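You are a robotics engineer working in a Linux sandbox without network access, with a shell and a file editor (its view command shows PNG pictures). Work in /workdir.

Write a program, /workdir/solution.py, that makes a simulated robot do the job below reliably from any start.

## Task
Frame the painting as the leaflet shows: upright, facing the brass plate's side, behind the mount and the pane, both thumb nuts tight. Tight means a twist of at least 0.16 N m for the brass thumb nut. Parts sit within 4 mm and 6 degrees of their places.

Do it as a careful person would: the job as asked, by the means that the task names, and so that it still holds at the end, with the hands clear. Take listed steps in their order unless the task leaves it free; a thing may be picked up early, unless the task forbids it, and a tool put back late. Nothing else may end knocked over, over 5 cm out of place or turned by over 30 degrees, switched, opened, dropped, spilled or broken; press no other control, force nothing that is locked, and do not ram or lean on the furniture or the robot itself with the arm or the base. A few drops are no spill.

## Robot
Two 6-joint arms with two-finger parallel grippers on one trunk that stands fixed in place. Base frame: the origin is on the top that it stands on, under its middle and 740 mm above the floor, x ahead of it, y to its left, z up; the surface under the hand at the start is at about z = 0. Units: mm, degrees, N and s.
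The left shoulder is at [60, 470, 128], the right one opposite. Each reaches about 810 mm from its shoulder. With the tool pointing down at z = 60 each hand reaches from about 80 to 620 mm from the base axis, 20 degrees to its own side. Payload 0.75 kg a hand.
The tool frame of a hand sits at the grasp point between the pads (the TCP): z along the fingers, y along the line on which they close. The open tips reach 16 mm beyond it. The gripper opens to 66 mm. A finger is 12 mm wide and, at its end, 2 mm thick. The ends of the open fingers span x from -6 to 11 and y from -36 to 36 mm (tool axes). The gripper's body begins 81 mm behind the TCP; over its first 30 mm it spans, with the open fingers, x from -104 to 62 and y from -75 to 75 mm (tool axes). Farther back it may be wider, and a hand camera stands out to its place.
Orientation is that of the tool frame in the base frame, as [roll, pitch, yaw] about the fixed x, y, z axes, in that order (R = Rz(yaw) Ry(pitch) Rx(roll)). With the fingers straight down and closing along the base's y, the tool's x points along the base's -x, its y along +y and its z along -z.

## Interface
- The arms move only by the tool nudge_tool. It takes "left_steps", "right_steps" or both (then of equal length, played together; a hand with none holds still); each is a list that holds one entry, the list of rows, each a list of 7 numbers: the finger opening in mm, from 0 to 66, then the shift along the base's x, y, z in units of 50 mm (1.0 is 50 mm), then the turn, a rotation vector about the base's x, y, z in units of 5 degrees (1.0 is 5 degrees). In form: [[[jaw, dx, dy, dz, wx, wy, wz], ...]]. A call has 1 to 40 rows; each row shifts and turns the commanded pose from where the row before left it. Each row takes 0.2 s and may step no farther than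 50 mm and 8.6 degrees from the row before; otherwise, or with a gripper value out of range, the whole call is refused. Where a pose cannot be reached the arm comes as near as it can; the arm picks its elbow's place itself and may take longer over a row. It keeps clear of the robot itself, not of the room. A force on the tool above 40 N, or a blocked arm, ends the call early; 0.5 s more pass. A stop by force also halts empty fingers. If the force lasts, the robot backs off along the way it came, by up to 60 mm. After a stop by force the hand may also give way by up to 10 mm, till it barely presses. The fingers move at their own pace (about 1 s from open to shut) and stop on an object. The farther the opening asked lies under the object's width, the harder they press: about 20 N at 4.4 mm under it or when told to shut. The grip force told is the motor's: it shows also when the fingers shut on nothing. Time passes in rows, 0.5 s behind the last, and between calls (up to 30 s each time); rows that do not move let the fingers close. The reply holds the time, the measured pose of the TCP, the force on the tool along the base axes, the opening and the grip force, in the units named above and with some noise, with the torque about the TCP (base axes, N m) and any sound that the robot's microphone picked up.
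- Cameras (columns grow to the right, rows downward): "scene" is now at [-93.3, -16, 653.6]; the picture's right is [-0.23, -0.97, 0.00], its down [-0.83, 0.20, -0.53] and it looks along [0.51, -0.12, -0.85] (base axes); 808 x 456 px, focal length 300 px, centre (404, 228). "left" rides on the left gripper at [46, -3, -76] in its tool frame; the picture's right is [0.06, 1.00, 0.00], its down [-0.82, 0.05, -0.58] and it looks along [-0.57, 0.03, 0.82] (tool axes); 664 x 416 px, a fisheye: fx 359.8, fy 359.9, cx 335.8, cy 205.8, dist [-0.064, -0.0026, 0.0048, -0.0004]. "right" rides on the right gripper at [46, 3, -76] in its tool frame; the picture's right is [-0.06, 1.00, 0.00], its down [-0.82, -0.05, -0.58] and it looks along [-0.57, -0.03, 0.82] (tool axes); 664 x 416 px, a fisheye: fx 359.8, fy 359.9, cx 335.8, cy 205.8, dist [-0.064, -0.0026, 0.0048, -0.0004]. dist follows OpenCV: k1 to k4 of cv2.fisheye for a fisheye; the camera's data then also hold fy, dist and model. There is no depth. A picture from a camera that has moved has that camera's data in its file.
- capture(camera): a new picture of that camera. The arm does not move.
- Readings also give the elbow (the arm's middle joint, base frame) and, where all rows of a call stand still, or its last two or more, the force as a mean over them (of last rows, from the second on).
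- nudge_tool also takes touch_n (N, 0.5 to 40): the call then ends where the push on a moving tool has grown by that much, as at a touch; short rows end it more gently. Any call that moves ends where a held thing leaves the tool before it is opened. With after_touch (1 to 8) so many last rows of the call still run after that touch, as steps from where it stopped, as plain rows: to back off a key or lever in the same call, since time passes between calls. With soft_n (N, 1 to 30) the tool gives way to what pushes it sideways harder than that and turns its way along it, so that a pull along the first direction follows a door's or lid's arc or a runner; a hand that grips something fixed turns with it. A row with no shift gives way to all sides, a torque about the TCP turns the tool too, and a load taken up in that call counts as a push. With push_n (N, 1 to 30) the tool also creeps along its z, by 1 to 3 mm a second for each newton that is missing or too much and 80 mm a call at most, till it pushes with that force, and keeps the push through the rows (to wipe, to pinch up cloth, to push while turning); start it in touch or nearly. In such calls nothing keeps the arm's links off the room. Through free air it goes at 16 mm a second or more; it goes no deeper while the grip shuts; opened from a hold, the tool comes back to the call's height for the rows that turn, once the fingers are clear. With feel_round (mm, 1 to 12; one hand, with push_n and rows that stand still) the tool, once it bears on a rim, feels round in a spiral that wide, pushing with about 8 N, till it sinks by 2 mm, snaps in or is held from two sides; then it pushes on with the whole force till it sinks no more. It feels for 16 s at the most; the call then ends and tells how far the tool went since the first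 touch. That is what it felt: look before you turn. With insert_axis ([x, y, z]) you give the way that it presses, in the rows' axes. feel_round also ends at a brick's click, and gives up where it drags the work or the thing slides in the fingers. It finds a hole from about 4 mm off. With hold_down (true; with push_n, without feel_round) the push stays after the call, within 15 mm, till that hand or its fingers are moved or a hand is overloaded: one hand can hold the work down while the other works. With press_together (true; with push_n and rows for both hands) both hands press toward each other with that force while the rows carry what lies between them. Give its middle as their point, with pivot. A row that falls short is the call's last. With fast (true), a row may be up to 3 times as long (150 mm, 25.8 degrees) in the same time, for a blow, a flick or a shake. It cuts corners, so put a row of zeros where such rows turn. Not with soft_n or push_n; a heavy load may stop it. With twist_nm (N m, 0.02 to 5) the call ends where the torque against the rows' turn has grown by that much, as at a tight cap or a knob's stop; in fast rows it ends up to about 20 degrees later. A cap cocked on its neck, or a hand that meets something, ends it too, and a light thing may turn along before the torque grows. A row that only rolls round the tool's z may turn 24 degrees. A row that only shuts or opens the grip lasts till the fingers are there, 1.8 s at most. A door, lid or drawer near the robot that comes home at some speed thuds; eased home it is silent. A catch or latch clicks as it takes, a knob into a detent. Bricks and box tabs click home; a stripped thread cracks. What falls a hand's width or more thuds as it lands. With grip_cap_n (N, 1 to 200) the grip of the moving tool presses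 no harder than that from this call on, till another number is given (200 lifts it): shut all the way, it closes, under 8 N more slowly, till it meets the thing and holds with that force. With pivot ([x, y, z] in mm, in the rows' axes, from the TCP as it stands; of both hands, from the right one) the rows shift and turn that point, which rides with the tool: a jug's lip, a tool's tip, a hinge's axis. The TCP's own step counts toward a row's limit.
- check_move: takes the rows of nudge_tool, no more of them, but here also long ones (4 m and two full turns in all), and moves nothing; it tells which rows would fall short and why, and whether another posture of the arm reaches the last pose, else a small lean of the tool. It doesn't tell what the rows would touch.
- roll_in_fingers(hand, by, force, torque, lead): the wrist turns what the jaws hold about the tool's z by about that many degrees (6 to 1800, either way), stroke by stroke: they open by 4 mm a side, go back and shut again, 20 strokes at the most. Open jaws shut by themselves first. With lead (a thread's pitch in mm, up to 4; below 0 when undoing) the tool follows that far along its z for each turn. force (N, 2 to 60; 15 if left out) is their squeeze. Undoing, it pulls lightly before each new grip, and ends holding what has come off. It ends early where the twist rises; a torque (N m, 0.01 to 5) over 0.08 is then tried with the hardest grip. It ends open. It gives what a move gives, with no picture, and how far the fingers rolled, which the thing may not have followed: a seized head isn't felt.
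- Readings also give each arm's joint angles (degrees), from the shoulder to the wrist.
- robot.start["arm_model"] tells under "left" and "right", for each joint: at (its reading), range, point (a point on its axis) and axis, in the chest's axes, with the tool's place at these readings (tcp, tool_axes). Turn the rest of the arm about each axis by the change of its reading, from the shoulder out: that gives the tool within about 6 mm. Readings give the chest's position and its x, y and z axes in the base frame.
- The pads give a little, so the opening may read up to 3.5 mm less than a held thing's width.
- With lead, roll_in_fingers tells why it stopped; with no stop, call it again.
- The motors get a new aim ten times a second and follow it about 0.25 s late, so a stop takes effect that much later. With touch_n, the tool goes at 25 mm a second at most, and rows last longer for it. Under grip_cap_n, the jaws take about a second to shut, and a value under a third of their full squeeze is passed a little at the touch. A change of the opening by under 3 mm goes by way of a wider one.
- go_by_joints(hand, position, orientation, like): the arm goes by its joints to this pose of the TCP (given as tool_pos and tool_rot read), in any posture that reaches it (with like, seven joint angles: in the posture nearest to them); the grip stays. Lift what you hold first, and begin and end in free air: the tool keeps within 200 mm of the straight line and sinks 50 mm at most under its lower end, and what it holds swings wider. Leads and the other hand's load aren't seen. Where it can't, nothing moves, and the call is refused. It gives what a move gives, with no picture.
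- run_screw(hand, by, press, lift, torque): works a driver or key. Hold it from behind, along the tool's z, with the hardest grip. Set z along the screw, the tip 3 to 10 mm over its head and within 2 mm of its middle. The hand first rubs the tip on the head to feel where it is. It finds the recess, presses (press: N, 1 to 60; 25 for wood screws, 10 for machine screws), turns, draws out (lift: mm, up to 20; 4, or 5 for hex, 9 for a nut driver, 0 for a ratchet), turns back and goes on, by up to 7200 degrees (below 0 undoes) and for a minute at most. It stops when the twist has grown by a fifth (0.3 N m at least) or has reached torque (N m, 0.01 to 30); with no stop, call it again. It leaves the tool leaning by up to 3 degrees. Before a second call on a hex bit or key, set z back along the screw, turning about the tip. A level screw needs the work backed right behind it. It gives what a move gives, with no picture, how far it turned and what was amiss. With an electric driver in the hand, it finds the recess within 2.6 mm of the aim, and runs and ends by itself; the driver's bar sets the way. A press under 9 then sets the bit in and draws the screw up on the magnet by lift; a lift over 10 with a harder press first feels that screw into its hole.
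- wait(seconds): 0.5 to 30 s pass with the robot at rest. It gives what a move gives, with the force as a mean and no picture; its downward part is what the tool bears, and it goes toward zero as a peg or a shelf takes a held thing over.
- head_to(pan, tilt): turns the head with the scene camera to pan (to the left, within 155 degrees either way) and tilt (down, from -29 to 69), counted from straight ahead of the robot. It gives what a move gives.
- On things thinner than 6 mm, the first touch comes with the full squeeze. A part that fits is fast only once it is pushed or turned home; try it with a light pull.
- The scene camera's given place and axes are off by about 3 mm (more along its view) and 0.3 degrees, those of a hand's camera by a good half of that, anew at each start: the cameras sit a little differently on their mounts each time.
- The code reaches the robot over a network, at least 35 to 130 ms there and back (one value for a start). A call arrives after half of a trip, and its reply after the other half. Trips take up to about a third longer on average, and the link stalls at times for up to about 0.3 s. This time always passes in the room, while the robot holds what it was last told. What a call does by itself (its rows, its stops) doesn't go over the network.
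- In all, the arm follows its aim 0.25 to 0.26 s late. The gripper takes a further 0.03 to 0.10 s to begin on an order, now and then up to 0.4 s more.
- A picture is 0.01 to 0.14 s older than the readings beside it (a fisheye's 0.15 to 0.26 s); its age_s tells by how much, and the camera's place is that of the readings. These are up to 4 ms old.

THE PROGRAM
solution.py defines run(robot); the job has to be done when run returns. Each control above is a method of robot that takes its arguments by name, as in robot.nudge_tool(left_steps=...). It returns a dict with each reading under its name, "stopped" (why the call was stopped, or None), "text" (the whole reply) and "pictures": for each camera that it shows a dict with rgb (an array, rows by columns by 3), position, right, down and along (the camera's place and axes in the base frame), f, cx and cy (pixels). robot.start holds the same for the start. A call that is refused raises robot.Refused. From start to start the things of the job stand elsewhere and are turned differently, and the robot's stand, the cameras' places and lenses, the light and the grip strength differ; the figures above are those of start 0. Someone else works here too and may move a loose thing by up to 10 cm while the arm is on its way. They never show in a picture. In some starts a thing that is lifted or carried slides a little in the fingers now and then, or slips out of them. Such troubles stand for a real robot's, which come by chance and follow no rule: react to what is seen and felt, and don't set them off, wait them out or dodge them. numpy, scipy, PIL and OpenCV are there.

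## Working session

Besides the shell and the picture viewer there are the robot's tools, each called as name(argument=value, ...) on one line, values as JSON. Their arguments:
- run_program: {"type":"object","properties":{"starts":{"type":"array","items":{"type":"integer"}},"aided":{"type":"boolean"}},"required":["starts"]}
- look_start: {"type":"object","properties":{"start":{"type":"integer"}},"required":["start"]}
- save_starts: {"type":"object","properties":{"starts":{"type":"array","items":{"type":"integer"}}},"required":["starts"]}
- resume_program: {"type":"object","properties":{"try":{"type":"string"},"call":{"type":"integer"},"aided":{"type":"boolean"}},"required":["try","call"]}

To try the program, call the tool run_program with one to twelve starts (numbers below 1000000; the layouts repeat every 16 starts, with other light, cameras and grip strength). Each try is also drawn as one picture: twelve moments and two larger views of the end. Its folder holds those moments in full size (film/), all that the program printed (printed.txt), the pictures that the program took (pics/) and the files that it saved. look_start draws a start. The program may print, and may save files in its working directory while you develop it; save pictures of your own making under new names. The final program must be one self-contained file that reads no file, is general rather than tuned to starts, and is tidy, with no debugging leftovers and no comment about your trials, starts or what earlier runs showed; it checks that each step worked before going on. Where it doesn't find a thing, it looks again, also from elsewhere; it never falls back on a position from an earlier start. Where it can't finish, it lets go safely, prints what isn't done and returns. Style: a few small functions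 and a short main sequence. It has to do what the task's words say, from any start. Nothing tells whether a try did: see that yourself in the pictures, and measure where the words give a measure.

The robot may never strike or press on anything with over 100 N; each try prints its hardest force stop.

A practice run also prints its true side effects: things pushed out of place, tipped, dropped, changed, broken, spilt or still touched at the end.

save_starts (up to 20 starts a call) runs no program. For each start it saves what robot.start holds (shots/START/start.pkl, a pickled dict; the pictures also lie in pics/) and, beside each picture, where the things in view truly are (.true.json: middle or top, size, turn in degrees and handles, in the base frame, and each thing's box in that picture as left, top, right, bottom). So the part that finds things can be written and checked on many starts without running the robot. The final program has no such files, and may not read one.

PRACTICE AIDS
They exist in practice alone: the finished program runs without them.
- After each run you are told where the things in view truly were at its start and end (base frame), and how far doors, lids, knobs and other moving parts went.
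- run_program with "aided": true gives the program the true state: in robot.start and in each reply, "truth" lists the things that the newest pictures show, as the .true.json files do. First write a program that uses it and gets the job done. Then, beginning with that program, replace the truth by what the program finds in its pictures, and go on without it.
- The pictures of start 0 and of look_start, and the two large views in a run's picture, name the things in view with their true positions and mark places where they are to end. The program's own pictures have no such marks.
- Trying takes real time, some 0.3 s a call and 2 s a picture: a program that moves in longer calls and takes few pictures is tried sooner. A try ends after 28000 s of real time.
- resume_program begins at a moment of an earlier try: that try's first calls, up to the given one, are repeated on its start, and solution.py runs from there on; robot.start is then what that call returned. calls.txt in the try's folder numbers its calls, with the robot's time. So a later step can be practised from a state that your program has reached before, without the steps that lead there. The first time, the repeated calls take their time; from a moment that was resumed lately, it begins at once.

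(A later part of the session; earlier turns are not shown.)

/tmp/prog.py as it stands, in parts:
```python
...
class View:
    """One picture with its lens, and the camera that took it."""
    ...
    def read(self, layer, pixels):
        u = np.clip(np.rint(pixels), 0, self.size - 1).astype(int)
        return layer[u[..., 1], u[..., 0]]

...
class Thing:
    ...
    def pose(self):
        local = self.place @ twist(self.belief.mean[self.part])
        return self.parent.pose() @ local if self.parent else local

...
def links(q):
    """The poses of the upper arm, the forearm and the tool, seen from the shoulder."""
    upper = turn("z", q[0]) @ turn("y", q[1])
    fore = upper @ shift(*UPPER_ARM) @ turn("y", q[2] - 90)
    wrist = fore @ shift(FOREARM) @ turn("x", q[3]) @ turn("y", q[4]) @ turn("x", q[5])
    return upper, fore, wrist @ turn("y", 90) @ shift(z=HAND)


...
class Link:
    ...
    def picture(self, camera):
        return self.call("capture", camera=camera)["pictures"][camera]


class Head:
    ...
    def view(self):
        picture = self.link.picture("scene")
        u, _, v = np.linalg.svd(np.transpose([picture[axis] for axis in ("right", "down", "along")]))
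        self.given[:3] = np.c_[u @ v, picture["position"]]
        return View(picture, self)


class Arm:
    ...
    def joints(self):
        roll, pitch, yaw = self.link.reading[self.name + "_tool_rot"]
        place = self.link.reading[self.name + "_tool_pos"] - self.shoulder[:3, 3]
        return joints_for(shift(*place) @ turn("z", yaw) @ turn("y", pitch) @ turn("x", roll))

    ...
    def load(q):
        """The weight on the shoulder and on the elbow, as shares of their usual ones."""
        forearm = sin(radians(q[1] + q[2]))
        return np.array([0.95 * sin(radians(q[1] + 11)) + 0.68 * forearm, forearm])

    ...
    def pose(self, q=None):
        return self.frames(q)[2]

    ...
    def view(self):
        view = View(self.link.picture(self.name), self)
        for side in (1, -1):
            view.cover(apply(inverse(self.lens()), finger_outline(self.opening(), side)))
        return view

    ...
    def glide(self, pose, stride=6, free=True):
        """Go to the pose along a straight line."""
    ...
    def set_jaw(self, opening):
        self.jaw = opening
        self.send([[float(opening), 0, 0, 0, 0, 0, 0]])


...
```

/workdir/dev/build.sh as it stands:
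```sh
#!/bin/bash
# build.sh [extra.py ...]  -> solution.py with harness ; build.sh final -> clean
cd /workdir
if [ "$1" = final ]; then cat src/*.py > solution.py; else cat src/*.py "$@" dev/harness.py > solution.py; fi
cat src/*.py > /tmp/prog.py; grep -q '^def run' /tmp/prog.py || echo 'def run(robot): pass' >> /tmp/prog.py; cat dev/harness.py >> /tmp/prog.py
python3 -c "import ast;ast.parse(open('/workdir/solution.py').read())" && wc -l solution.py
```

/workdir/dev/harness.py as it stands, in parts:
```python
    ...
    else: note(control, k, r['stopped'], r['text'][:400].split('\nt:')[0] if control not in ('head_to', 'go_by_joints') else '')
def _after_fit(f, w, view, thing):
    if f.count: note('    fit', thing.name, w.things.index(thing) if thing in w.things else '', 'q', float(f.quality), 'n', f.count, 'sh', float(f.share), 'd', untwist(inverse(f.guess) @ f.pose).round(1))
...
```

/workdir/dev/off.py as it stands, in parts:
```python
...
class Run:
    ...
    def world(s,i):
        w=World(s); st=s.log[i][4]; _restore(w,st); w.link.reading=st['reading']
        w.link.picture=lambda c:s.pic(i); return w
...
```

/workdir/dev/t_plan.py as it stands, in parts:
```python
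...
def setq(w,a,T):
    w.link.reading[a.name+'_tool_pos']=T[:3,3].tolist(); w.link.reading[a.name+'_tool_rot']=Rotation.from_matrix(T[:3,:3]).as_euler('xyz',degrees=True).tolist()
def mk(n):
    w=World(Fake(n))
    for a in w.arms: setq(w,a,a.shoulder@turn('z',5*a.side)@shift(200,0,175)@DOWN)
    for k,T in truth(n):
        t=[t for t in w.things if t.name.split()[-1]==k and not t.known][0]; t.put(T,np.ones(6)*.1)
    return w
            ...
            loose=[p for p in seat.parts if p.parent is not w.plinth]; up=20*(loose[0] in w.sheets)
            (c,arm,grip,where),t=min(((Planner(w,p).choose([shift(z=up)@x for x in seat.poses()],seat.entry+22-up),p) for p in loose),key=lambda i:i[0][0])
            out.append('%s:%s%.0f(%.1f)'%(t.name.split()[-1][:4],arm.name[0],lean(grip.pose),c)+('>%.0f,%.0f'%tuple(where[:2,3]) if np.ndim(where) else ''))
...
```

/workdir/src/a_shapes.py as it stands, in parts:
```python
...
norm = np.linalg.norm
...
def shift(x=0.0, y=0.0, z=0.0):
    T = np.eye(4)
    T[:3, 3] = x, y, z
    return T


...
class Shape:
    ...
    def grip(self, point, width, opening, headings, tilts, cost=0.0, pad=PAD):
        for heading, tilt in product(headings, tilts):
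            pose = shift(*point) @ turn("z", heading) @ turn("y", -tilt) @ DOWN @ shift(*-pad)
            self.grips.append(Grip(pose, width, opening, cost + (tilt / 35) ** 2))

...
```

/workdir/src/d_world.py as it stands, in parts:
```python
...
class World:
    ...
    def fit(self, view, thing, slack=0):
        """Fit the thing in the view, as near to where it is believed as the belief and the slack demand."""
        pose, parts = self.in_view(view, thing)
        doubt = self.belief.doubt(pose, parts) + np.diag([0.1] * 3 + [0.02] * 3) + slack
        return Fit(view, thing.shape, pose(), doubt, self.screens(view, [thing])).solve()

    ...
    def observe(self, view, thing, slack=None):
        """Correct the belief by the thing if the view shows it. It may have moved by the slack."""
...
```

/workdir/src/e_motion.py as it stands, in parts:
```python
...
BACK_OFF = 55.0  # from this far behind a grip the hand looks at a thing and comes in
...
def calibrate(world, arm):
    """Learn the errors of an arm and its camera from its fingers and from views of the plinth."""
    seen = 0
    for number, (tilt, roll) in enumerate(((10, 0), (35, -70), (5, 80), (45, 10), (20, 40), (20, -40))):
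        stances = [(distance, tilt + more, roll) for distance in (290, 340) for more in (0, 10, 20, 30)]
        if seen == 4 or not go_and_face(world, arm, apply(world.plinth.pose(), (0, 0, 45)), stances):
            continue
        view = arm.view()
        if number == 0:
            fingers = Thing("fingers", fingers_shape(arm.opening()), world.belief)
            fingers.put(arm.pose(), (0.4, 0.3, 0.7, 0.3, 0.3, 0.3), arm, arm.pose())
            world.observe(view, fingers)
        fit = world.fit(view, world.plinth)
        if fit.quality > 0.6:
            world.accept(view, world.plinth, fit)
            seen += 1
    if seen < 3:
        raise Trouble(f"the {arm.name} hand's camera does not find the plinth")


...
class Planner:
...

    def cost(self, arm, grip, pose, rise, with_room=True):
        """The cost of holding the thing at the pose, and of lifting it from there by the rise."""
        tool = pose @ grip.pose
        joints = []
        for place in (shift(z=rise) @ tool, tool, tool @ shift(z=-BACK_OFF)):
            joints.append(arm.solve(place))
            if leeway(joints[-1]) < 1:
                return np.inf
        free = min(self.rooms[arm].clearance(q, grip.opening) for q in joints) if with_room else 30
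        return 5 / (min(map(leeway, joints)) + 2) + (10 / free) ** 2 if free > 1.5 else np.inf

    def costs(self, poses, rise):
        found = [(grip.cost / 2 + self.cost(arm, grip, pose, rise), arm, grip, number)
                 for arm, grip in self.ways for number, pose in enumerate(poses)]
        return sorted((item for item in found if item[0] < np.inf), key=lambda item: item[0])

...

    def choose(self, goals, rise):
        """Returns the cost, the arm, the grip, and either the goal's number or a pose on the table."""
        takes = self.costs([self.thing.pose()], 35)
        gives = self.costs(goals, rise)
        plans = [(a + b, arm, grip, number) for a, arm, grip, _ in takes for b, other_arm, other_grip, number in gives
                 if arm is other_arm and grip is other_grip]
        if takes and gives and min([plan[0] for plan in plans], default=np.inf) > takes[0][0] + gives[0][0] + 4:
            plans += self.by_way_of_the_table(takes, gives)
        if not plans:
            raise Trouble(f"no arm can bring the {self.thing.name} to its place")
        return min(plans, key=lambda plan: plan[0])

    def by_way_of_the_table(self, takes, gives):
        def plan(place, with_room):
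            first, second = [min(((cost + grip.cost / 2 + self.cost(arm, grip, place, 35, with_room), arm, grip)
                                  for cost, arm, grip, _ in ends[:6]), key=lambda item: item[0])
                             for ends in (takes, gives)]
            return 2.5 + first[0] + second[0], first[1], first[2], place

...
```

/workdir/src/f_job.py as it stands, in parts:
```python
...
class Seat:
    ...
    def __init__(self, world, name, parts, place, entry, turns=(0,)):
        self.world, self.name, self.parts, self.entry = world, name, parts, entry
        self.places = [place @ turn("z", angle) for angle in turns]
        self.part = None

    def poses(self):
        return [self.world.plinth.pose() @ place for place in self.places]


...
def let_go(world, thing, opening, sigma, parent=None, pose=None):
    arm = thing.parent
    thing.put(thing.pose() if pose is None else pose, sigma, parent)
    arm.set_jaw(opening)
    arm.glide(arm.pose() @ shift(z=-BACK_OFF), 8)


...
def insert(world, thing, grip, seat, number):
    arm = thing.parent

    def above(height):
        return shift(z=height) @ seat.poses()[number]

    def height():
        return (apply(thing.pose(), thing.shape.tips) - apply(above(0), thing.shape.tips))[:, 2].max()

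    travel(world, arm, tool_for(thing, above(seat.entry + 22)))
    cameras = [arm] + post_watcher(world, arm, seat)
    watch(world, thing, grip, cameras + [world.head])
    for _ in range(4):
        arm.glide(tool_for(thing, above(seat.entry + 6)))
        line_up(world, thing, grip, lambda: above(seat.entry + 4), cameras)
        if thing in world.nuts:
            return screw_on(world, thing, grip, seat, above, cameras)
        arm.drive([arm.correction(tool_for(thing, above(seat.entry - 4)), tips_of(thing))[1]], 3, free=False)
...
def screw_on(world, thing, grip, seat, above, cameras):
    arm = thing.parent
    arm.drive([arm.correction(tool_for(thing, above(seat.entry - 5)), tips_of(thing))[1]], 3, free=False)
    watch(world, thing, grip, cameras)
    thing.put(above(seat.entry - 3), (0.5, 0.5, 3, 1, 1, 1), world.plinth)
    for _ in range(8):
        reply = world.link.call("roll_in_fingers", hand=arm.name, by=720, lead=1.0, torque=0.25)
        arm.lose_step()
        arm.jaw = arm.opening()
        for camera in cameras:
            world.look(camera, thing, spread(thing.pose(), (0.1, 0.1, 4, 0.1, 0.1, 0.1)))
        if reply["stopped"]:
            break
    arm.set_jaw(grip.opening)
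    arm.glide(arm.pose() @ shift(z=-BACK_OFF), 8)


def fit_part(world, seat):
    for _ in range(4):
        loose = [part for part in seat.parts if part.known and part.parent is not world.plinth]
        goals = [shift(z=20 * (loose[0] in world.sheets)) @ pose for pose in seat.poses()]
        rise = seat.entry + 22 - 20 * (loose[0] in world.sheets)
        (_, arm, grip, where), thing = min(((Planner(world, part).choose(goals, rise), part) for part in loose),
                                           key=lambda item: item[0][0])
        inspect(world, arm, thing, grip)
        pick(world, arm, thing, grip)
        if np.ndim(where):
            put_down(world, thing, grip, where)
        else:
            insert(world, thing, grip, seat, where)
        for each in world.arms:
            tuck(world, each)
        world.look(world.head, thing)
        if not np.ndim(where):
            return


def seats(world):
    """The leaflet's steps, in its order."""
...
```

```bash
cd /workdir && python3 - <<'E'
s=open('src/e_motion.py').read()
s=s.replace("tool @ shift(z=-BACK_OFF)):\n            joints","tool @ shift(z=-back)):\n            joints")
s=s.replace('''def cost(self, arm, grip, pose, rise, with_room=True):
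        """The cost of holding the thing at the pose, and of lifting it from there by the rise."""''','''def cost(self, arm, grip, pose, rise=35, back=BACK_OFF, with_room=True):
        """The cost of holding the thing at the pose, of lifting it from there and of backing off."""''')
s=s.replace("def costs(self, poses, rise):","def costs(self, poses, *moves):").replace("self.cost(arm, grip, pose, rise), arm","self.cost(arm, grip, pose, *moves), arm")
s=s.replace('''    def choose(self, goals, rise):
        """Returns the cost, the arm, the grip, and either the goal's number or a pose on the table."""
        takes = self.costs([self.thing.pose()], 35)
        gives = self.costs(goals, rise)
''','''    def choose(self, seat):
        """Returns the cost, the arm, the grip, and either the number of the seat's pose or a pose on the table."""
        low = min(seat.entry, 30)
        takes = self.costs([self.thing.pose()])
        gives = self.costs([shift(z=low) @ pose for pose in seat.poses()], seat.hover - low, 15)
''')
s=s.replace("self.cost(arm, grip, place, 35, with_room)","self.cost(arm, grip, place, with_room=with_room)")
open('src/e_motion.py','w').write(s)
s=open('src/f_job.py').read()
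s=s.replace("        self.part = None\n","        self.hover = entry + min(22, entry + 3)\n        self.part = None\n").replace("above(seat.entry + 22)","above(seat.hover)")
s=s.replace('''        goals = [shift(z=20 * (loose[0] in world.sheets)) @ pose for pose in seat.poses()]
        rise = seat.entry + 22 - 20 * (loose[0] in world.sheets)
''','').replace(".choose(goals, rise)",".choose(seat)")
s=s.replace("    arm.set_jaw(grip.opening)\n    arm.glide(arm.pose() @ shift(z=-BACK_OFF), 8)","    arm.set_jaw(grip.opening)\n    arm.glide(arm.pose() @ shift(z=-27), 8)").replace("shift(z=-BACK_OFF), 8)","shift(z=-42), 8)")
open('src/f_job.py','w').write(s)
s=open('dev/t_plan.py').read()
s=s.replace(".choose([shift(z=up)@x for x in seat.poses()],seat.entry+22-up)",".choose(seat)")
open('dev/t_plan.py','w').write(s)
E
dev/build.sh; cd dev; python3 t_plan.py 1 3
cat > t_dry.py <<'E'
# dry run with ideal kinematics and no pictures: catches crashes and path trouble
from t_plan import *
import traceback
def dry(n):
    w=mk(n); S=pickle.load(open(f'/workdir/shots/{n}/start.pkl','rb')); N=[0,0]; worst=[]
    def call(control,**k):
        N[0]+=1
        for a in w.arms:
            if a.name+'_steps' in k:
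                rows=np.array(k[a.name+'_steps'][0]); N[1]+=len(rows); assert norm(rows[:,1:4],axis=1).max()<=1 and norm(rows[:,4:],axis=1).max()*5<=8.6,rows
                setq(w,a,a.shoulder@links(a.command)[2]); w.link.reading[a.name+'_gripper_width']=a.jaw or W[0]
        return dict(w.link.reading,stopped='x' if control=='roll_in_fingers' else None)
    w.link.call=call; w.look=lambda *a,**k:True; W=[0]
    for a in w.arms: a.lag*=0; a.command=a.joints()
    op=prog.pick
    def pk(world,arm,thing,grip): W[0]=grip.width; return op(world,arm,thing,grip)
    prog.pick=pk; ow=prog.post_watcher
    def pw(*a): r=ow(*a); worst.append(len(r)); return r
    prog.post_watcher=pw; t0=time.time()
    try:
        for seat in seats(w): fit_part(w,seat)
    except Trouble as e: print(seat.name,e,[f.name for f in traceback.extract_tb(e.__traceback__)][2:])
    prog.pick=op; prog.post_watcher=ow
    print(n,N,worst,'%.0fs'%(time.time()-t0),flush=True)
for n in map(int,sys.argv[1:]): dry(n)
E
(python3 t_dry.py 0 1 2 3 4 5 6 7 > /tmp/a.txt 2>&1 &  python3 t_dry.py 8 9 10 11 12 13 14 15 >/tmp/b.txt 2>&1; wait; cat /tmp/a.txt /tmp/b.txt)
```

```text
1492 solution.py
1 21s side:r20(1.1) side:l10(0.6) pain:l0(0.7) moun:l0(1.3) pane:l0(1.1) rail:l0(1.0) nut:r0(6.2)>130,20 nut:l0(1.7) nut:r0(6.0)>130,-20 nut:l0(1.6)
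3 6s side:r10(0.6) side:r28(1.4) pain:l10(0.9) moun:l10(1.5) pane:l10(1.2) rail:r0(1.1) nut:r0(1.6) nut:r0(6.3)>130,-20 nut:l0(1.6)
0 [176, 2061] [1, 1, 1, 1, 1, 1, 1, 1] 17s
1 [176, 2054] [1, 1, 1, 1, 1, 1, 1, 1] 24s
2 [163, 1887] [1, 1, 1, 1, 1, 1, 1, 1] 13s
3 [163, 1901] [1, 1, 1, 1, 1, 1, 1, 1] 12s
4 [189, 2178] [1, 1, 1, 1, 1, 1, 1, 1] 25s
5 [176, 2084] [1, 1, 1, 1, 1, 1, 1, 1] 23s
6 [163, 1876] [1, 1, 1, 1, 1, 1, 1, 1] 12s
7 [176, 2063] [1, 1, 1, 1, 1, 1, 1, 1] 20s
8 [164, 1896] [1, 1, 1, 1, 1, 1, 1, 1] 14s
9 [163, 1880] [1, 1, 1, 1, 1, 1, 1, 1] 12s
10 [177, 2065] [1, 1, 1, 1, 1, 1, 1, 1] 23s
11 [163, 1894] [1, 1, 1, 1, 1, 1, 1, 1] 13s
12 [163, 1867] [1, 1, 1, 1, 1, 1, 1, 1] 13s
13 [164, 1922] [1, 1, 1, 1, 1, 1, 1, 1] 14s
14 [174, 2006] [1, 1, 1, 1, 1, 1, 1, 1] 16s
15 [162, 1881] [1, 1, 1, 1, 1, 1, 1, 1] 12s
```

run_program(starts=[3,6], aided=true)

```text
start 3: the program ran to its end; ended at 84 s after 28 calls; force stops 0; side effects: none; picture: runs/007_start3/film.png
truly, at the start (base frame, mm): grooved frame side middle [203.0, -187.0, 52.0], turned 155.0 degrees; grooved frame side middle [126.0, -151.0, 52.0], turned 17.0 degrees; wheat field painting middle [167.0, 294.0, 65.0], turned -121.0 degrees; cream window mount middle [261.0, 237.0, 65.0], turned -121.0 degrees; clear pane middle [214.0, 265.0, 65.0], turned -121.0 degrees; frame top rail middle [346.0, -315.0, 11.0], turned 105.0 degrees; brass thumb nut middle [201.0, -321.0, 11.0], turned -80.0 degrees; brass thumb nut middle [191.0, -397.0, 11.0], turned 104.0 degrees; slate plinth middle [280.0, 0.0, 83.0], turned -90.0 degrees; leaflet middle [525.0, -235.0, 133.0], turned -89.0 degrees; slotted block middle [214.0, 265.0, 15.0], turned -121.0 degrees
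truly, at the end (base frame, mm): grooved frame side middle [203.0, -187.0, 52.0], turned 155.0 degrees; grooved frame side middle [126.0, -151.0, 52.0], turned 17.0 degrees; wheat field painting middle [167.0, 294.0, 65.0], turned -121.0 degrees; cream window mount middle [261.0, 237.0, 65.0], turned -121.0 degrees; clear pane middle [214.0, 265.0, 65.0], turned -121.0 degrees; frame top rail middle [346.0, -315.0, 11.0], turned 105.0 degrees; brass thumb nut middle [201.0, -321.0, 11.0], turned -80.0 degrees; brass thumb nut middle [191.0, -397.0, 11.0], turned 104.0 degrees; slate plinth middle [280.0, 0.0, 83.0], turned -90.0 degrees; leaflet middle [525.0, -235.0, 133.0], turned -89.0 degrees; slotted block middle [214.0, 265.0, 15.0], turned -121.0 degrees
^^^^^^^^^^^^^^^^^^^^
  File "solution.py", line 1436, in new
    r = old(*a, **k)
  File "solution.py", line 1246, in inspect
    if not world.look(arm, thing, spread(thing.pose(), SHOVE)):
           ~~~~~~~~~~^^^^^^^^^^^^^^^^^^^^^^^^^^^^^^^^^^^^^^^^^
  File "solution.py", line 1436, in new
    r = old(*a, **k)
  File "solution.py", line 993, in look
    return self.observe(view, focus, slack)
           ~~~~~~~~~~~~^^^^^^^^^^^^^^^^^^^^
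  File "solution.py", line 980, in observe
    moved = self.fit(view, thing, slack)
  File "solution.py", line 1437, in new
    if after: after(r, *a, **k)
              ~~~~~^^^^^^^^^^^^
TypeError: _after_fit() takes 4 positional arguments but 5 were given

calls 28 cpu 9 troubles 0

start 6: the program ran to its end; ended at 86 s after 28 calls; force stops 0; side effects: none; picture: runs/007_start6/film.png
truly, at the start (base frame, mm): grooved frame side middle [167.0, 50.0, 52.0], turned -55.0 degrees; grooved frame side middle [142.0, -76.0, 52.0], turned 122.0 degrees; wheat field painting middle [340.0, 364.0, 65.0], turned -93.0 degrees; cream window mount middle [450.0, 357.0, 65.0], turned -93.0 degrees; clear pane middle [395.0, 361.0, 65.0], turned -93.0 degrees; frame top rail middle [369.0, -136.0, 11.0], turned 80.0 degrees; brass thumb nut middle [325.0, -276.0, 11.0], turned 31.0 degrees; brass thumb nut middle [215.0, -340.0, 11.0], turned -113.0 degrees; slate plinth middle [280.0, 100.0, 83.0], turned -90.0 degrees; slotted block middle [395.0, 361.0, 15.0], turned -93.0 degrees; leaflet middle [566.0, -252.0, 133.0], turned -89.0 degrees
truly, at the end (base frame, mm): grooved frame side middle [167.0, 50.0, 52.0], turned -55.0 degrees; grooved frame side middle [142.0, -76.0, 52.0], turned 122.0 degrees; cream window mount middle [450.0, 357.0, 65.0], turned -93.0 degrees; clear pane middle [395.0, 361.0, 65.0], turned -93.0 degrees; frame top rail middle [369.0, -136.0, 11.0], turned 80.0 degrees; brass thumb nut middle [325.0, -276.0, 11.0], turned 31.0 degrees; brass thumb nut middle [215.0, -340.0, 11.0], turned -113.0 degrees; slate plinth middle [280.0, 100.0, 83.0], turned -90.0 degrees; slotted block middle [395.0, 361.0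, 15.0], turned -93.0 degrees; leaflet middle [566.0, -252.0, 133.0], turned -89.0 degrees
^^^^^^^^^^^^^^^^^^^^
  File "solution.py", line 1436, in new
    r = old(*a, **k)
  File "solution.py", line 1246, in inspect
    if not world.look(arm, thing, spread(thing.pose(), SHOVE)):
           ~~~~~~~~~~^^^^^^^^^^^^^^^^^^^^^^^^^^^^^^^^^^^^^^^^^
  File "solution.py", line 1436, in new
    r = old(*a, **k)
  File "solution.py", line 993, in look
    return self.observe(view, focus, slack)
           ~~~~~~~~~~~~^^^^^^^^^^^^^^^^^^^^
  File "solution.py", line 980, in observe
    moved = self.fit(view, thing, slack)
  File "solution.py", line 1437, in new
    if after: after(r, *a, **k)
              ~~~~~^^^^^^^^^^^^
TypeError: _after_fit() takes 4 positional arguments but 5 were given

calls 28 cpu 8 troubles 0
```

```bash
cd /workdir && sed -i 's/def _after_fit(f, w, view, thing):/def _after_fit(f, w, view, thing, *a):/; s/note(.    fit., thing.name/note("    fit" + "*" * len(a), thing.name/; s/\[-700:\]/[-300:]/' dev/harness.py && dev/build.sh; wc -l src/*; grep -v 'END\|search' runs/007_start3/trace.txt | cut -c1-170 | tail -48; grep 'fit' runs/007_start6/trace.txt
```

```text
1492 solution.py
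  345 src/a_shapes.py
  328 src/b_vision.py
  251 src/c_robot.py
  108 src/d_world.py
  176 src/e_motion.py
  199 src/f_job.py
 1407 total
22   move r 31 t 68.60 [199.6 1.8 239.2 | 173.8 0.9 164.8] lag [-0.12  2.26  0.23  0.01  0.08 -0.14] w 66.00 F [5.6, 17.1, 7.1] 
23 capture right
23     fit plinth 0 q 0.78 n 168 sh 0.85 d [-0.6 -1.1  0.2  0.2 -0.2 -0.1]
24   move r 14 t 72.20 [188.4 -89.2 197.4 | 166.9 15.0 -157.4] lag [ 0.12  1.84  0.45 -0.03 -0.13  0.4 ] w 66.00 F [2.9, 11.4, 3.4] 
25 capture right
25     fit plinth 0 q 0.76 n 176 sh 0.89 d [ 0.  -0.1  0.2 -0.1  0.   0.1]
25 < calibrate None
26   move r 27 t 78.40 [259.4 -486.8 302.6 | -179.6 0.2 175.2] lag [ 0.7   0.74  0.72 -0.39 -0.35  0.56] w 66.00 F [5.6, 1.0, 0.9] 
26 > fit_part  
26 > choose  
26 < choose (0.56 right grip[-4.9 0.0 94.5 | 180.0 10.0 -0.0] 0)
26 > choose  
26 < choose (0.88 right grip[-6.5 0.0 94.0 | 180.0 0.0 -0.0] 0)
26 > inspect  right side7[200.2 -185.2 -0.0 | 0.0 0.0 152.4] grip[-4.9 0.0 94.5 | 180.0 10.0 -0.0]
27   move r 23 t 83.80 [195.6 -182.2 151.6 | 179.8 9.9 152.3] lag [-0.02 -0.22 -0.04  0.07  0.37 -0.03] w 66.00 F [0.1, 0.7, 5.1] 
28 capture right
28     fit plinth 0 q 0.69 n 111 sh 0.53 d [-0.6  1.4 -0.5 -0.2  0.2 -0.1]
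28     fit top rail 6 q 0.83 n 115 sh 1.00 d [ 0.4 -1.7 -0.6  0.1  0.1  0.1]
28     fit side 7 q 0.60 n 73 sh 1.00 d [-0.3  0.7 -0.9 -0.1  0.1  2.3]
28 Traceback (most recent call last):
  File "solution.py", line 1485, in run
    try: _run(robot)
         ~~~~^^^^^^^
  File "solution.py", line 1407, in run
    fit_part(world, seat)
    ~~~~~~~~^^^^^^^^^^^^^
  File "solution.py", line 1436, in new
    r = old(*a, **k)
  File "solution.py", line 1373, in fit_part
    inspect(world, arm, thing, grip)
    ~~~~~~~^^^^^^^^^^^^^^^^^^^^^^^^^
  File "solution.py", line 1436, in new
    r = old(*a, **k)
  File "solution.py", line 1246, in inspect
    if not world.look(arm, thing, spread(thing.pose(), SHOVE)):
           ~~~~~~~~~~^^^^^^^^^^^^^^^^^^^^^^^^^^^^^^^^^^^^^^^^^
  File "solution.py", line 1436, in new
    r = old(*a, **k)
  File "solution.py", line 993, in look
    return self.observe(view, focus, slack)
           ~~~~~~~~~~~~^^^^^^^^^^^^^^^^^^^^
  File "solution.py", line 980, in observe
    moved = self.fit(view, thing, slack)
  File "solution.py", line 1437, in new
    if after: after(r, *a, **k)
              ~~~~~^^^^^^^^^^^^
TypeError: _after_fit() takes 4 positional arguments but 5 were given

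10     fit plinth 0 q 0.81 n 204 sh 0.97 d [ 2.3 -3.6 -2.9  0.2  1.   1.1]
12     fit plinth 0 q 0.85 n 161 sh 0.83 d [ 2.5 -3.1  3.5 -0.3 -0.4  0.1]
14     fit plinth 0 q 0.81 n 183 sh 0.95 d [-0.2 -0.9  2.5  0.  -0.1  0. ]
16     fit plinth 0 q 0.78 n 184 sh 0.97 d [ 1.   0.7  0.3 -0.1 -0.1  0.2]
19     fit plinth 0 q 0.76 n 182 sh 0.90 d [ 7.5 -8.  -3.5  0.8  3.1 -6.8]
21     fit plinth 0 q 0.79 n 160 sh 0.96 d [-1.8  1.4  1.6  0.   0.1  0. ]
23     fit plinth 0 q 0.79 n 163 sh 0.83 d [ 0.4 -0.3  0.5  0.3 -0.  -0.2]
25     fit plinth 0 q 0.77 n 186 sh 0.96 d [ 0.2 -0.3 -0.3 -0.1  0.1  0.1]
26 > fit_part  
28     fit plinth 0 q 0.74 n 143 sh 0.72 d [0.2 1.4 0.5 0.1 0.1 0. ]
28     fit top rail 6 q 0.85 n 99 sh 0.86 d [ 0.2  0.5 -0.5 -0.  -0.1  0. ]
28     fit side 8 q 0.75 n 19 sh 0.21 d [ 0.4  0.  -0.4 -0.   0.   0.1]
28     fit side 7 q 0.65 n 95 sh 1.00 d [-0.4 -0.  -0.6 -0.1 -0.1  1. ]
    fit_part(world, seat)
  File "solution.py", line 1373, in fit_part
    moved = self.fit(view, thing, slack)
TypeError: _after_fit() takes 4 positional arguments but 5 were given
```

```bash
cd /workdir && python3 - <<'E'
s=open('src/e_motion.py').read()
s=s.replace("            world.observe(view, fingers)\n","            world.observe(View(world.link.picture(arm.name), arm), fingers)\n")
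s=s.replace("        view = arm.view()\n        if number == 0:","        if number == 0:").replace("        fit = world.fit(view, world.plinth)","        view = arm.view()\n        fit = world.fit(view, world.plinth)")
open('src/e_motion.py','w').write(s)
E
dev/build.sh
```

```text
1492 solution.py
```

run_program(starts=[3,6], aided=true)

```text
start 3: the program ran to its end; ended at 358 s after 197 calls; force stops 1, the hardest at 40 N; side effects: bf painting is still touched; picture: runs/008_start3/film.png
truly, at the start (base frame, mm): grooved frame side middle [203.0, -187.0, 52.0], turned 155.0 degrees; grooved frame side middle [126.0, -151.0, 52.0], turned 17.0 degrees; wheat field painting middle [167.0, 294.0, 65.0], turned -121.0 degrees; cream window mount middle [261.0, 237.0, 65.0], turned -121.0 degrees; clear pane middle [214.0, 265.0, 65.0], turned -121.0 degrees; frame top rail middle [346.0, -315.0, 11.0], turned 105.0 degrees; brass thumb nut middle [201.0, -321.0, 11.0], turned -80.0 degrees; brass thumb nut middle [191.0, -397.0, 11.0], turned 104.0 degrees; slate plinth middle [280.0, 0.0, 83.0], turned -90.0 degrees; leaflet middle [525.0, -235.0, 133.0], turned -89.0 degrees; slotted block middle [214.0, 265.0, 15.0], turned -121.0 degrees
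truly, at the end (base frame, mm): grooved frame side middle [280.0, -81.0, 88.0], turned -88.0 degrees; grooved frame side middle [279.0, 83.0, 88.0], turned 88.0 degrees; wheat field painting middle [275.0, 31.0, 204.0], turned -102.0 degrees; cream window mount middle [261.0, 237.0, 65.0], turned -121.0 degrees; clear pane middle [214.0, 266.0, 65.0], turned -121.0 degrees; frame top rail middle [346.0, -315.0, 11.0], turned 105.0 degrees; slate plinth middle [280.0, 0.0, 83.0], turned -90.0 degrees; slotted block middle [214.0, 266.0, 15.0], turned -121.0 degrees; leaflet middle [525.0, -235.0, 133.0], turned -89.0 degrees
tion.py", line 858, in send
    raise Trouble(f"the {self.name} arm was stopped: {stopped}")
<run_path>.Trouble: the left arm was stopped: stopped in row 20 (left hand): the force on the tool passed its limit at 40 N (the readings are from after the stop); the commanded pose is now the measured one

calls 197 cpu 28 troubles 1

start 6: the program ran to its end; ended at 503 s after 301 calls; force stops 1, the hardest at 43 N; side effects: bf pane is still touched; picture: runs/008_start6/film.png
truly, at the start (base frame, mm): grooved frame side middle [167.0, 50.0, 52.0], turned -55.0 degrees; grooved frame side middle [142.0, -76.0, 52.0], turned 122.0 degrees; wheat field painting middle [340.0, 364.0, 65.0], turned -93.0 degrees; cream window mount middle [450.0, 357.0, 65.0], turned -93.0 degrees; clear pane middle [395.0, 361.0, 65.0], turned -93.0 degrees; frame top rail middle [369.0, -136.0, 11.0], turned 80.0 degrees; brass thumb nut middle [325.0, -276.0, 11.0], turned 31.0 degrees; brass thumb nut middle [215.0, -340.0, 11.0], turned -113.0 degrees; slate plinth middle [280.0, 100.0, 83.0], turned -90.0 degrees; slotted block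 middle [395.0, 361.0, 15.0], turned -93.0 degrees; leaflet middle [566.0, -252.0, 133.0], turned -89.0 degrees
truly, at the end (base frame, mm): grooved frame side middle [280.0, 16.0, 88.0], turned -88.0 degrees; grooved frame side middle [279.0, 182.0, 88.0], turned 91.0 degrees; wheat field painting middle [289.0, 100.0, 87.0], turned -90.0 degrees; cream window mount middle [280.0, 99.0, 87.0], turned -90.0 degrees; clear pane middle [274.0, 55.0, 178.0], turned -92.0 degrees; frame top rail middle [369.0, -136.0, 11.0], turned 80.0 degrees; brass thumb nut middle [325.0, -276.0, 11.0], turned 31.0 degrees; brass thumb nut middle [215.0, -340.0, 11.0], turned -113.0 degrees; slate plinth middle [279.0, 99.0, 83.0], turned -90.0 degrees; slotted block middle [395.0, 361.0, 15.0], turned -93.0 degrees
ution.py", line 858, in send
    raise Trouble(f"the {self.name} arm was stopped: {stopped}")
<run_path>.Trouble: the left arm was stopped: stopped in row 8 (left hand): the force on the tool passed its limit at 43 N (the readings are from after the stop); the commanded pose is now the measured one

calls 301 cpu 44 troubles 1
```

```bash
cd /workdir; cat > dev/tr.sh <<'E'
#!/bin/bash
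# tr.sh run from to [grep -v pattern]
awk -v a=$2 -v b=$3 '$1>=a && $1<=b' /workdir/runs/$1/trace.txt | grep -v "${4:-END}" | sed -E 's/ +/ /g; s/\[ /[/g; s/ \]/]/g' | cut -c1-${W:-200}
E
chmod +x dev/tr.sh; grep fingers runs/008*/trace.txt | head -4; dev/tr.sh 008_start3 28 82 'fit top\|fit pa\|fit mo\|choose\|fit side 8'
```

```text
runs/008_start3/trace.txt:10     fit fingers  q 0.89 n 74 sh 1.00 d [-2.7 -0.7  3.4  0.3  0.1  0. ]
runs/008_start3/trace.txt:20     fit fingers  q 0.93 n 74 sh 1.00 d [ 1.  -1.   0.5 -0.   0.   0.2]
runs/008_start6/trace.txt:10     fit fingers  q 0.89 n 74 sh 1.00 d [ 1.  -1.1 -0.1  0.4  0.   0.1]
runs/008_start6/trace.txt:20     fit fingers  q 0.90 n 74 sh 1.00 d [-0.1 -0.4  0.5 -0.1  0.   0. ]
28 move r 27 t 78.70 [259.1 -487.8 303.5 | -179.6 0.4 175.0] lag [0.44 0.56 0.64 -0.38 -0.35 0.4] w 66.00 F [4.6, 1.2, 1.9] 
28 > fit_part 
28 > inspect right side7[199.9 -184.8 -0.0 | 0.0 0.0 152.4] grip[-4.9 0.0 94.5 | 180.0 10.0 -0.0]
29 move r 23 t 84.10 [195.3 -181.6 151.5 | 179.9 9.8 152.2] lag [-0.23 -0.2 0.08 0.28 0.25 -0.26] w 66.00 F [1.3, -0.4, 4.2] 
30 capture right
30 fit plinth 0 q 0.74 n 109 sh 0.52 d [-0.3 0.3 -0.6 -0.1 0.2 -0.]
30 fit side 7 q 0.58 n 73 sh 1.00 d [-0.3 0.7 -0.8 -0. -0. 2.1]
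30 fit* side 7 q 0.62 n 73 sh 1.00 d [-0.3 1. -0.7 0.1 -0. 3.1]
30 = True side7[199.7 -186.4 -0.2 | 0.0 -0.0 155.7] mid [203.4 -188. 51.8] TRUE [203.0, -187.0, 52.0] 155.00 0
30 < inspect None side7[199.7 -186.4 -0.2 | 0.0 -0.0 155.7]
30 > pick right side7[199.7 -186.4 -0.2 | 0.0 -0.0 155.7] grip[-4.9 0.0 94.5 | 180.0 10.0 -0.0]
31 move r 5 t 86.00 [201.0 -185.9 127.9 | -179.8 10.3 155.5] lag [0.2 0.06 -0.04 -0.14 0.33 0.52] w 58.10 F [-1.0, 1.7, 5.2] 
32 capture right
32 fit plinth 0 q 0.70 n 97 sh 0.47 d [-0. 0.3 0.3 -0. 0.1 -0.1]
32 fit side 7 q 0.65 n 73 sh 1.00 d [-0.1 0. -0.5 0. -0.1 -0.1]
32 fit* side 7 q 0.66 n 73 sh 1.00 d [-0.1 0. -0.5 0. -0.1 -0.2]
32 = True side7[199.6 -186.5 -0.4 | 0.1 -0.0 155.6] mid [203.3 -188.2 51.6] TRUE [203.0, -187.0, 52.0] 155.00 0
33 move r 8 t 88.60 [205.8 -188.2 95.6 | -179.9 9.9 155.2] lag [-0.09 0.23 -0.15 0. 0.23 -0.29] w 58.10 F [0.3, 1.9, 4.5] 
34 move r 3 t 89.80 [203.7 -188.9 94.3 | -179.4 9.4 156.1] lag [-0.14 0.01 -0.01 -0.04 -0.34 -0.24] w 58.10 F [0.7, 1.6, 3.7] 
35 move r 3 t 91.00 [204.6 -188.1 94.0 | -179.7 9.4 155.7] lag [-0.2 0.06 0.01 0.02 0.05 -0.51] w 58.10 F [1.3, 1.1, 4.8] 
36 move r 3 t 92.60 [204.7 -188.3 93.4 | -179.6 9.4 155.6] lag [-0.22 0.14 0.03 0.02 0.06 -0.42] w 33.30 F [-1.4, -1.7, 2.8] 
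37 move r 8 t 94.80 [204.7 -189.7 123.7 | -178.8 9.6 155.5] lag [-0.04 1.89 0.87 -0.19 -0.37 0.3] w 33.30 F [-0.9, 1.0, -8.0] 
38 capture right
38 fit plinth 0 q 0.67 n 95 sh 0.46 d [0.2 -0. -0. -0. 0.1 -0.]
38 fit side 7 q 0.50 n 55 sh 0.75 d [-0.8 0.5 0.1 0.2 0.3 -0.3]
38 fit* side 7 q 0.52 n 55 sh 0.75 d [-1.5 0.3 -0. 0.1 0.6 -0.2]
38 = True side7[199.8 -190.1 30.1 | 1.4 0.4 155.1] mid [203.6 -190.5 82.1] TRUE [203.0, -188.0, 82.0] 155.00 1 inhand [19.9 -0.5 91.7 | -179.7 9.2 0.3]
38 < pick None side7[199.8 -190.1 30.1 | 1.4 0.4 155.1]
38 > insert side7[199.8 -190.1 30.1 | 1.4 0.4 155.1] grip[-4.9 0.0 94.5 | 180.0 10.0 -0.0] 0
39 move r 29 t 101.80 [277.3 -82.0 280.3 | 179.8 8.9 -89.5] lag [0.14 1.9 0.93 -0.2 -0.22 0.37] w 33.30 F [9.3, 13.2, 7.0] 
40 move l 34 t 109.20 [170.9 51.4 194.8 | -179.4 44.7 131.2] lag [0.29 -0.06 -0.1 -0.88 0.52 0.8] w 66.00 F [1.4, -0.2, 3.7] 
41 capture right
41 fit plinth 0 q 0.80 n 32 sh 0.20 d [-0.3 -0.1 0.4 0. 0. 0.1]
41 fit side 7 q 0.57 n 55 sh 0.75 d [0.4 -0.2 0. -0.1 -0.2 -0.1]
41 fit* side 7 q 0.60 n 55 sh 0.75 d [0.7 -0.2 -0. -0.1 -0.5 -0.1]
41 = True side7[277.1 -88.2 187.5 | -0.0 -0.3 -89.8] mid [277.1 -83.9 239.5] TRUE [277.0, -85.0, 240.0] -90.00 1 inhand [20.2 -0.4 91.6 | -179.8 9.4 0.4]
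42 capture left
42 fit plinth 0 q 0.82 n 116 sh 0.59 d [-0.2 0.6 -0.2 0.1 -0. -0.2]
42 fit side 7 q 0.76 n 74 sh 0.88 d [0.3 -0.1 0.6 -0.1 -0.1 0.1]
42 fit* side 7 q 0.78 n 74 sh 0.88 d [1. 0.1 0.7 -0. -0.6 0.1]
42 = True side7[276.6 -88.9 188.1 | -0.1 -0.4 -89.6] mid [276.7 -84.6 240.1] TRUE [277.0, -85.0, 240.0] -90.00 1 inhand [20.4 -0.3 91.6 | -179.9 9.5 0.3]
43 capture scene
43 fit plinth 0 q 0.86 n 122 sh 0.62 d [0.1 0. -0.2 -0. 0. -0.]
43 fit side 7 q 0.81 n 34 sh 0.39 d [0.8 0.2 0.3 -0. 0. 0.]
43 fit* side 7 q 0.83 n 34 sh 0.39 d [1.1 0.1 0.8 0. -0.4 -0.]
43 = True side7[276.9 -89.6 188.2 | -0.1 -0.4 -89.6] mid [277. -85.2 240.2] TRUE [277.0, -85.0, 240.0] -90.00 1 inhand [20.5 -0.3 91.6 | -179.9 9.5 0.3]
44 move r 5 t 112.00 [279.0 -80.9 264.4 | 179.9 9.3 -89.0] lag [0.11 2.01 0.93 -0.18 -0.33 0.03] w 33.30 F [8.0, 13.3, 6.4] 
44 > line_up side7[279.2 -86.2 170.7 | -0.0 -0.2 -89.3] grip[-4.9 0.0 94.5 | 180.0 10.0 -0.0] (right left)
45 move r 3 t 113.20 [279.5 -81.4 264.4 | 180.0 9.2 -89.1] lag [0.09 1.98 0.95 -0.04 -0.32 -0.55] w 33.30 F [8.4, 11.8, 5.3] 
46 capture right
46 fit plinth 0 q 0.77 n 33 sh 0.20 d [-0.2 -0.1 0.2 0. 0. 0.]
46 fit side 7 q 0.60 n 55 sh 0.75 d [0.1 -0. -0. 0. -0.1 -0.]
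46 fit* side 7 q 0.61 n 55 sh 0.75 d [0.1 0. -0.1 0.1 -0.1 -0.]
46 = True side7[279.9 -86.7 170.9 | 0.1 -0.2 -89.4] mid [279.8 -82.5 222.9] TRUE [280.0, -83.0, 223.0] -90.00 0 inhand [20.5 -0.3 91.6 | -179.8 9.5 0.3]
47 capture left
47 fit plinth 0 q 0.83 n 121 sh 0.62 d [0.1 0.1 0.1 -0.1 0. -0.]
47 fit side 7 q 0.73 n 74 sh 0.88 d [0. 0.1 0.2 -0.1 -0. 0.1]
47 fit* side 7 q 0.75 n 74 sh 0.88 d [0.3 0.1 0.3 -0. -0.3 0.1]
47 = True side7[280.0 -86.8 171.1 | 0.1 -0.3 -89.4] mid [279.9 -82.6 223.] TRUE [280.0, -83.0, 223.0] -90.00 0 inhand [20.5 -0.3 91.6 | -179.9 9.6 0.2]
47 < line_up None side7[280.0 -86.8 171.1 | 0.1 -0.3 -89.4]
48 move r 6 t 115.70 [280.6 -81.2 258.2 | 179.9 9.2 -89.8] lag [0.04 1.92 0.53 -0.13 -0.07 -0.05] w 33.30 F [8.3, 12.6, 5.6] 
49 move r 5 t 117.30 [280.8 -80.6 251.9 | -180.0 9.4 -89.7] lag [0.16 2.28 0.15 -0.4 0.15 0.41] w 33.30 F [8.6, 12.3, 6.8] 
50 capture right
50 fit plinth 0 q 0.79 n 34 sh 0.21 d [-0.2 -0. 0.2 0. 0. -0.]
50 fit side 7 q 0.60 n 55 sh 0.75 d [0.1 0. -0. 0. -0. -0.]
50 fit* side 7 q 0.59 n 55 sh 0.75 d [0.1 0.1 -0.1 0.1 -0.1 -0.]
50 = True side7[281.4 -85.8 158.4 | 0.2 -0.1 -90.0] mid [281.2 -81.7 210.4] TRUE [281.0, -82.0, 210.0] -90.00 0 inhand [20.6 -0.3 91.5 | -179.8 9.6 0.2]
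51 capture left
51 fit plinth 0 q 0.84 n 119 sh 0.61 d [-0.1 0.1 -0.1 -0. 0. -0.]
51 fit side 7 q 0.78 n 74 sh 0.88 d [0.1 -0. -0.1 -0. -0. 0.]
51 fit* side 7 q 0.78 n 74 sh 0.88 d [0.3 0.1 -0.1 0. -0.3 0.1]
51 = True side7[281.3 -85.9 158.4 | 0.1 -0.2 -89.9] mid [281.2 -81.7 210.4] TRUE [281.0, -82.0, 210.0] -90.00 0 inhand [20.6 -0.3 91.6 | -179.9 9.6 0.2]
52 move r 8 t 120.30 [280.2 -81.7 222.5 | 179.7 9.6 -89.5] lag [-0.03 1.97 0.44 -0.02 0.14 0.05] w 33.30 F [6.2, 8.8, 1.2] 
53 capture left
53 fit plinth 0 q 0.85 n 113 sh 0.58 d [-0. 0.2 -0. -0. -0. -0.]
53 fit side 7 q 0.70 n 74 sh 0.88 d [0.1 0.1 -0. -0.1 -0.1 0.1]
53 fit* side 7 q 0.71 n 74 sh 0.88 d [0.2 0.1 0.1 0. -0.4 0.2]
53 = True side7[280.3 -86.8 128.8 | -0.2 -0.1 -89.6] mid [280.4 -82.7 180.8] TRUE [280.0, -83.0, 181.0] -90.00 0 inhand [20.7 -0.3 91.5 | -179.9 9.7 0.1]
54 move r 9 t 123.00 [280.7 -81.0 193.5 | 179.8 9.8 -89.4] lag [-0.11 0.06 0.2 0.12 0.27 -0.24] w 33.30 F [-0.5, 0.6, 4.9] 
55 capture left
55 fit plinth 0 q 0.87 n 106 sh 0.54 d [0.1 -0. 0.1 -0. 0. -0.]
55 fit side 7 q 0.73 n 87 sh 0.84 d [0.2 0.3 -0. -0.1 -0.1 0.]
55 fit* side 7 q 0.74 n 87 sh 0.84 d [0.4 0.3 -0.1 0. -0.3 0.]
55 = True side7[281.0 -85.9 99.8 | -0.1 0.0 -89.5] mid [281.1 -81.9 151.8] TRUE [281.0, -82.0, 152.0] -90.00 0 inhand [20.8 -0.3 91.5 | -179.9 9.8 0.1]
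56 move r 8 t 125.60 [280.2 -82.2 163.2 | -179.8 10.1 -89.6] lag [-0.04 -0.48 1.01 0.11 -0.38 -0.03] w 33.30 F [1.5, 1.7, 3.0] 
57 capture left
57 fit plinth 0 q 0.85 n 99 sh 0.51 d [0. -0. -0. -0. -0. -0.]
57 fit side 7 q 0.69 n 93 sh 0.84 d [0.3 0.1 -0.2 -0.1 -0.2 0.]
57 fit* side 7 q 0.72 n 94 sh 0.85 d [0.7 0.2 -0.3 0. -0.7 0.1]
57 = True side7[281.0 -86.8 69.2 | 0.2 0.1 -89.7] mid [280.8 -82.9 121.3] TRUE [281.0, -83.0, 121.0] -90.00 0 inhand [21.0 -0.2 91.5 | -180.0 10.0 0.0]
58 move r 8 t 128.10 [280.6 -80.8 133.4 | 180.0 10.0 -89.8] lag [0.02 -0. 0.22 -0.19 0.37 0.17] w 33.30 F [-0.6, -2.8, 9.3] 
59 capture left
59 fit plinth 0 q 0.86 n 87 sh 0.44 d [0.1 0.3 -0.1 -0. -0. 0.]
59 fit side 7 q 0.71 n 86 sh 0.77 d [-0. 0.3 -0.3 -0. -0.1 0.]
59 fit* side 7 q 0.71 n 86 sh 0.77 d [-0.1 0.2 -0.2 -0. -0.1 0.]
59 = True side7[281.1 -85.6 39.5 | -0.0 -0.1 -89.8] mid [281.1 -81.5 91.4] TRUE [281.0, -81.0, 92.0] -90.00 0 inhand [21.1 -0.3 91.6 | 180.0 10.1 0.0]
59 > let_go side7[281.1 -85.6 39.5 | -0.0 -0.1 -89.8] 58 (0.70 0.70 0.30 0.30 0.30 1.50) plinth0[280.2 0.3 0.8 | -0.1 0.0 0.2] [280.6 -86.1 34.9 | -0.0 -0.1 -89.8]
60 move r 3 t 130.20 [280.4 -78.7 131.3 | -179.9 10.2 -89.7] lag [0.19 0.23 0.3 -0.13 -0.19 0.25] w 58.40 F [0.3, 1.7, 4.1] 
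61 move r 8 t 132.40 [279.3 -86.4 169.8 | 179.9 9.8 -90.3] lag [0.25 2.22 0.97 -0.29 -0.35 0.26] w 58.40 F [-0.2, 0.2, -6.2] 
61 < let_go None side7[280.6 -86.1 34.9 | -0.0 -0.1 -89.8] plinth0[280.2 0.3 0.8 | -0.1 0.0 0.2]
62 capture right
62 fit plinth 0 q 0.74 n 106 sh 0.60 d [-0.3 -0.2 0.5 0.1 0. -0.]
62 fit side 7 q 0.60 n 60 sh 0.82 d [-0.5 0.3 0.2 0.2 -0.1 0.4]
62 fit* side 7 q 0.60 n 67 sh 0.92 d [-0.4 0.5 0.6 0.3 -0. 0.6]
62 = True side7[280.8 -85.6 35.0 | 0.1 -0.1 -89.4] mid [280.6 -81.5 87.] TRUE [280.0, -82.0, 88.0] -90.00 0
63 capture left
63 fit plinth 0 q 0.86 n 89 sh 0.45 d [0.1 -0.1 0.1 0. -0. -0.]
63 fit side 7 q 0.72 n 98 sh 0.88 d [0.5 -0.1 0.7 -0. 0. 0.3]
63 fit* side 7 q 0.75 n 98 sh 0.88 d [0.4 -0. 1.2 0.1 0.1 0.2]
63 = True side7[280.7 -86.1 35.5 | 0.1 -0.1 -89.1] mid [280.6 -81.9 87.5] TRUE [280.0, -82.0, 88.0] -90.00 0
63 < insert None side7[280.7 -86.1 35.5 | 0.1 -0.1 -89.1]
64 move l 34 t 140.80 [257.4 485.0 302.5 | 180.0 -0.4 -175.5] lag [-0.51 0.79 0.58 0.35 0.09 -0.29] w 66.00 F [2.1, -0.8, -4.0] 
65 move r 28 t 147.10 [263.4 -485.5 304.6 | 179.9 0.6 175.3] lag [0.74 1.21 0.26 -0.14 -0.82 0.29] w 58.40 F [7.3, -0.2, 6.1] 
66 capture scene
66 fit plinth 0 q 0.87 n 167 sh 0.85 d [0.2 -0.4 -0.4 0.1 0. -0.]
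66 fit side 7 q 0.83 n 76 sh 0.87 d [0.1 0.1 -0. 0. -0. -0.1]
66 = True side7[280.6 -86.1 35.5 | 0.1 -0.2 -89.2] mid [280.5 -82. 87.5] TRUE [280.0, -82.0, 88.0] -90.00 0
66 < fit_part None
66 > fit_part 
66 > inspect right side8[129.4 -151.6 -0.3 | -0.1 -0.1 18.3] grip[-10.3 0.0 91.3 | 180.0 -28.0 -0.0]
67 move r 37 t 155.80 [94.5 -163.7 140.8 | -179.6 -28.0 17.6] lag [0.06 -0.33 0.51 -0. -0.19 0.65] w 66.00 F [-0.4, 0.3, 5.6] 
68 capture right
68 fit* side 8 q 0.70 n 94 sh 1.00 d [1.5 0.8 0.2 0.1 -0. -0.9]
68 = True side8[130.4 -150.6 -0.3 | -0.1 -0.1 17.5] mid [126.5 -151.8 51.7] TRUE [126.0, -151.0, 52.0] 17.00 0
68 < inspect None side8[130.4 -150.6 -0.3 | -0.1 -0.1 17.5]
68 > pick right side8[130.4 -150.6 -0.3 | -0.1 -0.1 17.5] grip[-10.3 0.0 91.3 | 180.0 -28.0 -0.0]
69 move r 5 t 157.80 [105.9 -159.0 121.3 | -180.0 -27.9 17.2] lag [0.31 -0.38 0.49 0.21 -0.2 0.09] w 58.10 F [-1.7, 1.3, 5.3] 
70 capture right
70 fit* side 8 q 0.63 n 91 sh 1.00 d [-0.3 -0.6 0.3 0. -0. -0.]
70 = True side8[130.2 -150.9 -0.2 | -0.1 -0.1 17.4] mid [126.3 -152.1 51.7] TRUE [126.0, -151.0, 52.0] 17.00 0
71 move r 8 t 160.30 [122.0 -152.8 94.1 | -180.0 -28.1 16.9] lag [-0.13 -0.17 -0.01 0.2 -0.03 -0.05] w 58.10 F [-0.7, 1.6, 5.0] 
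72 move r 3 t 161.60 [120.3 -154.0 90.1 | 179.1 -27.4 17.5] lag [-0.14 0.02 -0.04 -0.14 0.01 0.44] w 58.10 F [0.1, -1.5, 3.4] 
73 move r 4 t 163.00 [119.5 -154.6 92.3 | 179.5 -27.1 17.5] lag [-0.2 1.57 0.02 0.35 0.04 -0.1] w 58.10 F [-0.2, 9.5, -2.5] 
74 move r 3 t 164.20 [120.1 -154.7 92.2 | 179.5 -27.3 17.5] lag [-0.2 -0.35 0.11 0.34 0.02 -0.27] w 58.10 F [1.2, -0.1, 3.1] 
75 move r 3 t 165.40 [120.2 -154.8 90.8 | 179.1 -27.3 17.7] lag [-0.16 -0.18 0.08 0.44 0.31 -0.51] w 58.10 F [-0.2, -1.1, 3.7] 
76 move r 3 t 166.60 [119.5 -153.1 90.0 | 179.7 -27.3 17.6] lag [-0.11 -0.11 0.19 0.41 -0.24 -0.51] w 58.10 F [-1.1, 1.3, 3.9] 
77 move r 4 t 168.00 [121.7 -154.9 91.7 | 179.5 -27.6 17.1] lag [-0.27 1.55 0.26 0.31 -0.48 -0.33] w 58.10 F [0.4, 7.8, -3.5] 
78 move r 3 t 169.20 [119.7 -153.9 92.3 | 179.8 -27.3 17.6] lag [-0.14 1.39 0.21 -0.09 0.05 0.25] w 58.10 F [0.0, 9.5, -2.1] 
79 move r 3 t 170.40 [120.6 -153.4 92.0 | -179.8 -27.7 17.0] lag [-0.13 -0.41 0.32 0.08 -0.16 0.08] w 58.10 F [-1.3, 1.4, 4.8] 
80 move r 3 t 172.10 [120.5 -153.6 91.8 | -179.9 -27.6 17.0] lag [-0.17 -0.43 0.35 0.19 -0.19 -0.01] w 33.30 F [-0.7, -0.1, 5.6] 
81 move r 9 t 174.50 [120.3 -155.0 127.2 | 179.8 -27.5 17.0] lag [0.1 1.46 0.91 0.01 -0.09 0.32] w 33.30 F [-1.1, -0.1, -7.7] 
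82 capture right
82 fit* side 8 q 0.69 n 35 sh 0.71 d [-0.2 -0.3 1.4 -0.3 -0.1 0.3]
82 = True side8[129.2 -152.5 36.1 | -0.4 0.0 17.1] mid [125.3 -153.3 88.1] TRUE [125.0, -152.0, 87.0] 17.00 1 inhand [-33.3 0.3 84.9 | 179.9 -27.4 -0.3]
82 < pick None side8[129.2 -152.5 36.1 | -0.4 0.0 17.1]
82 > insert side8[129.2 -152.5 36.1 | -0.4 0.0 17.1] grip[-10.3 0.0 91.3 | 180.0 -28.0 -0.0] 0
```

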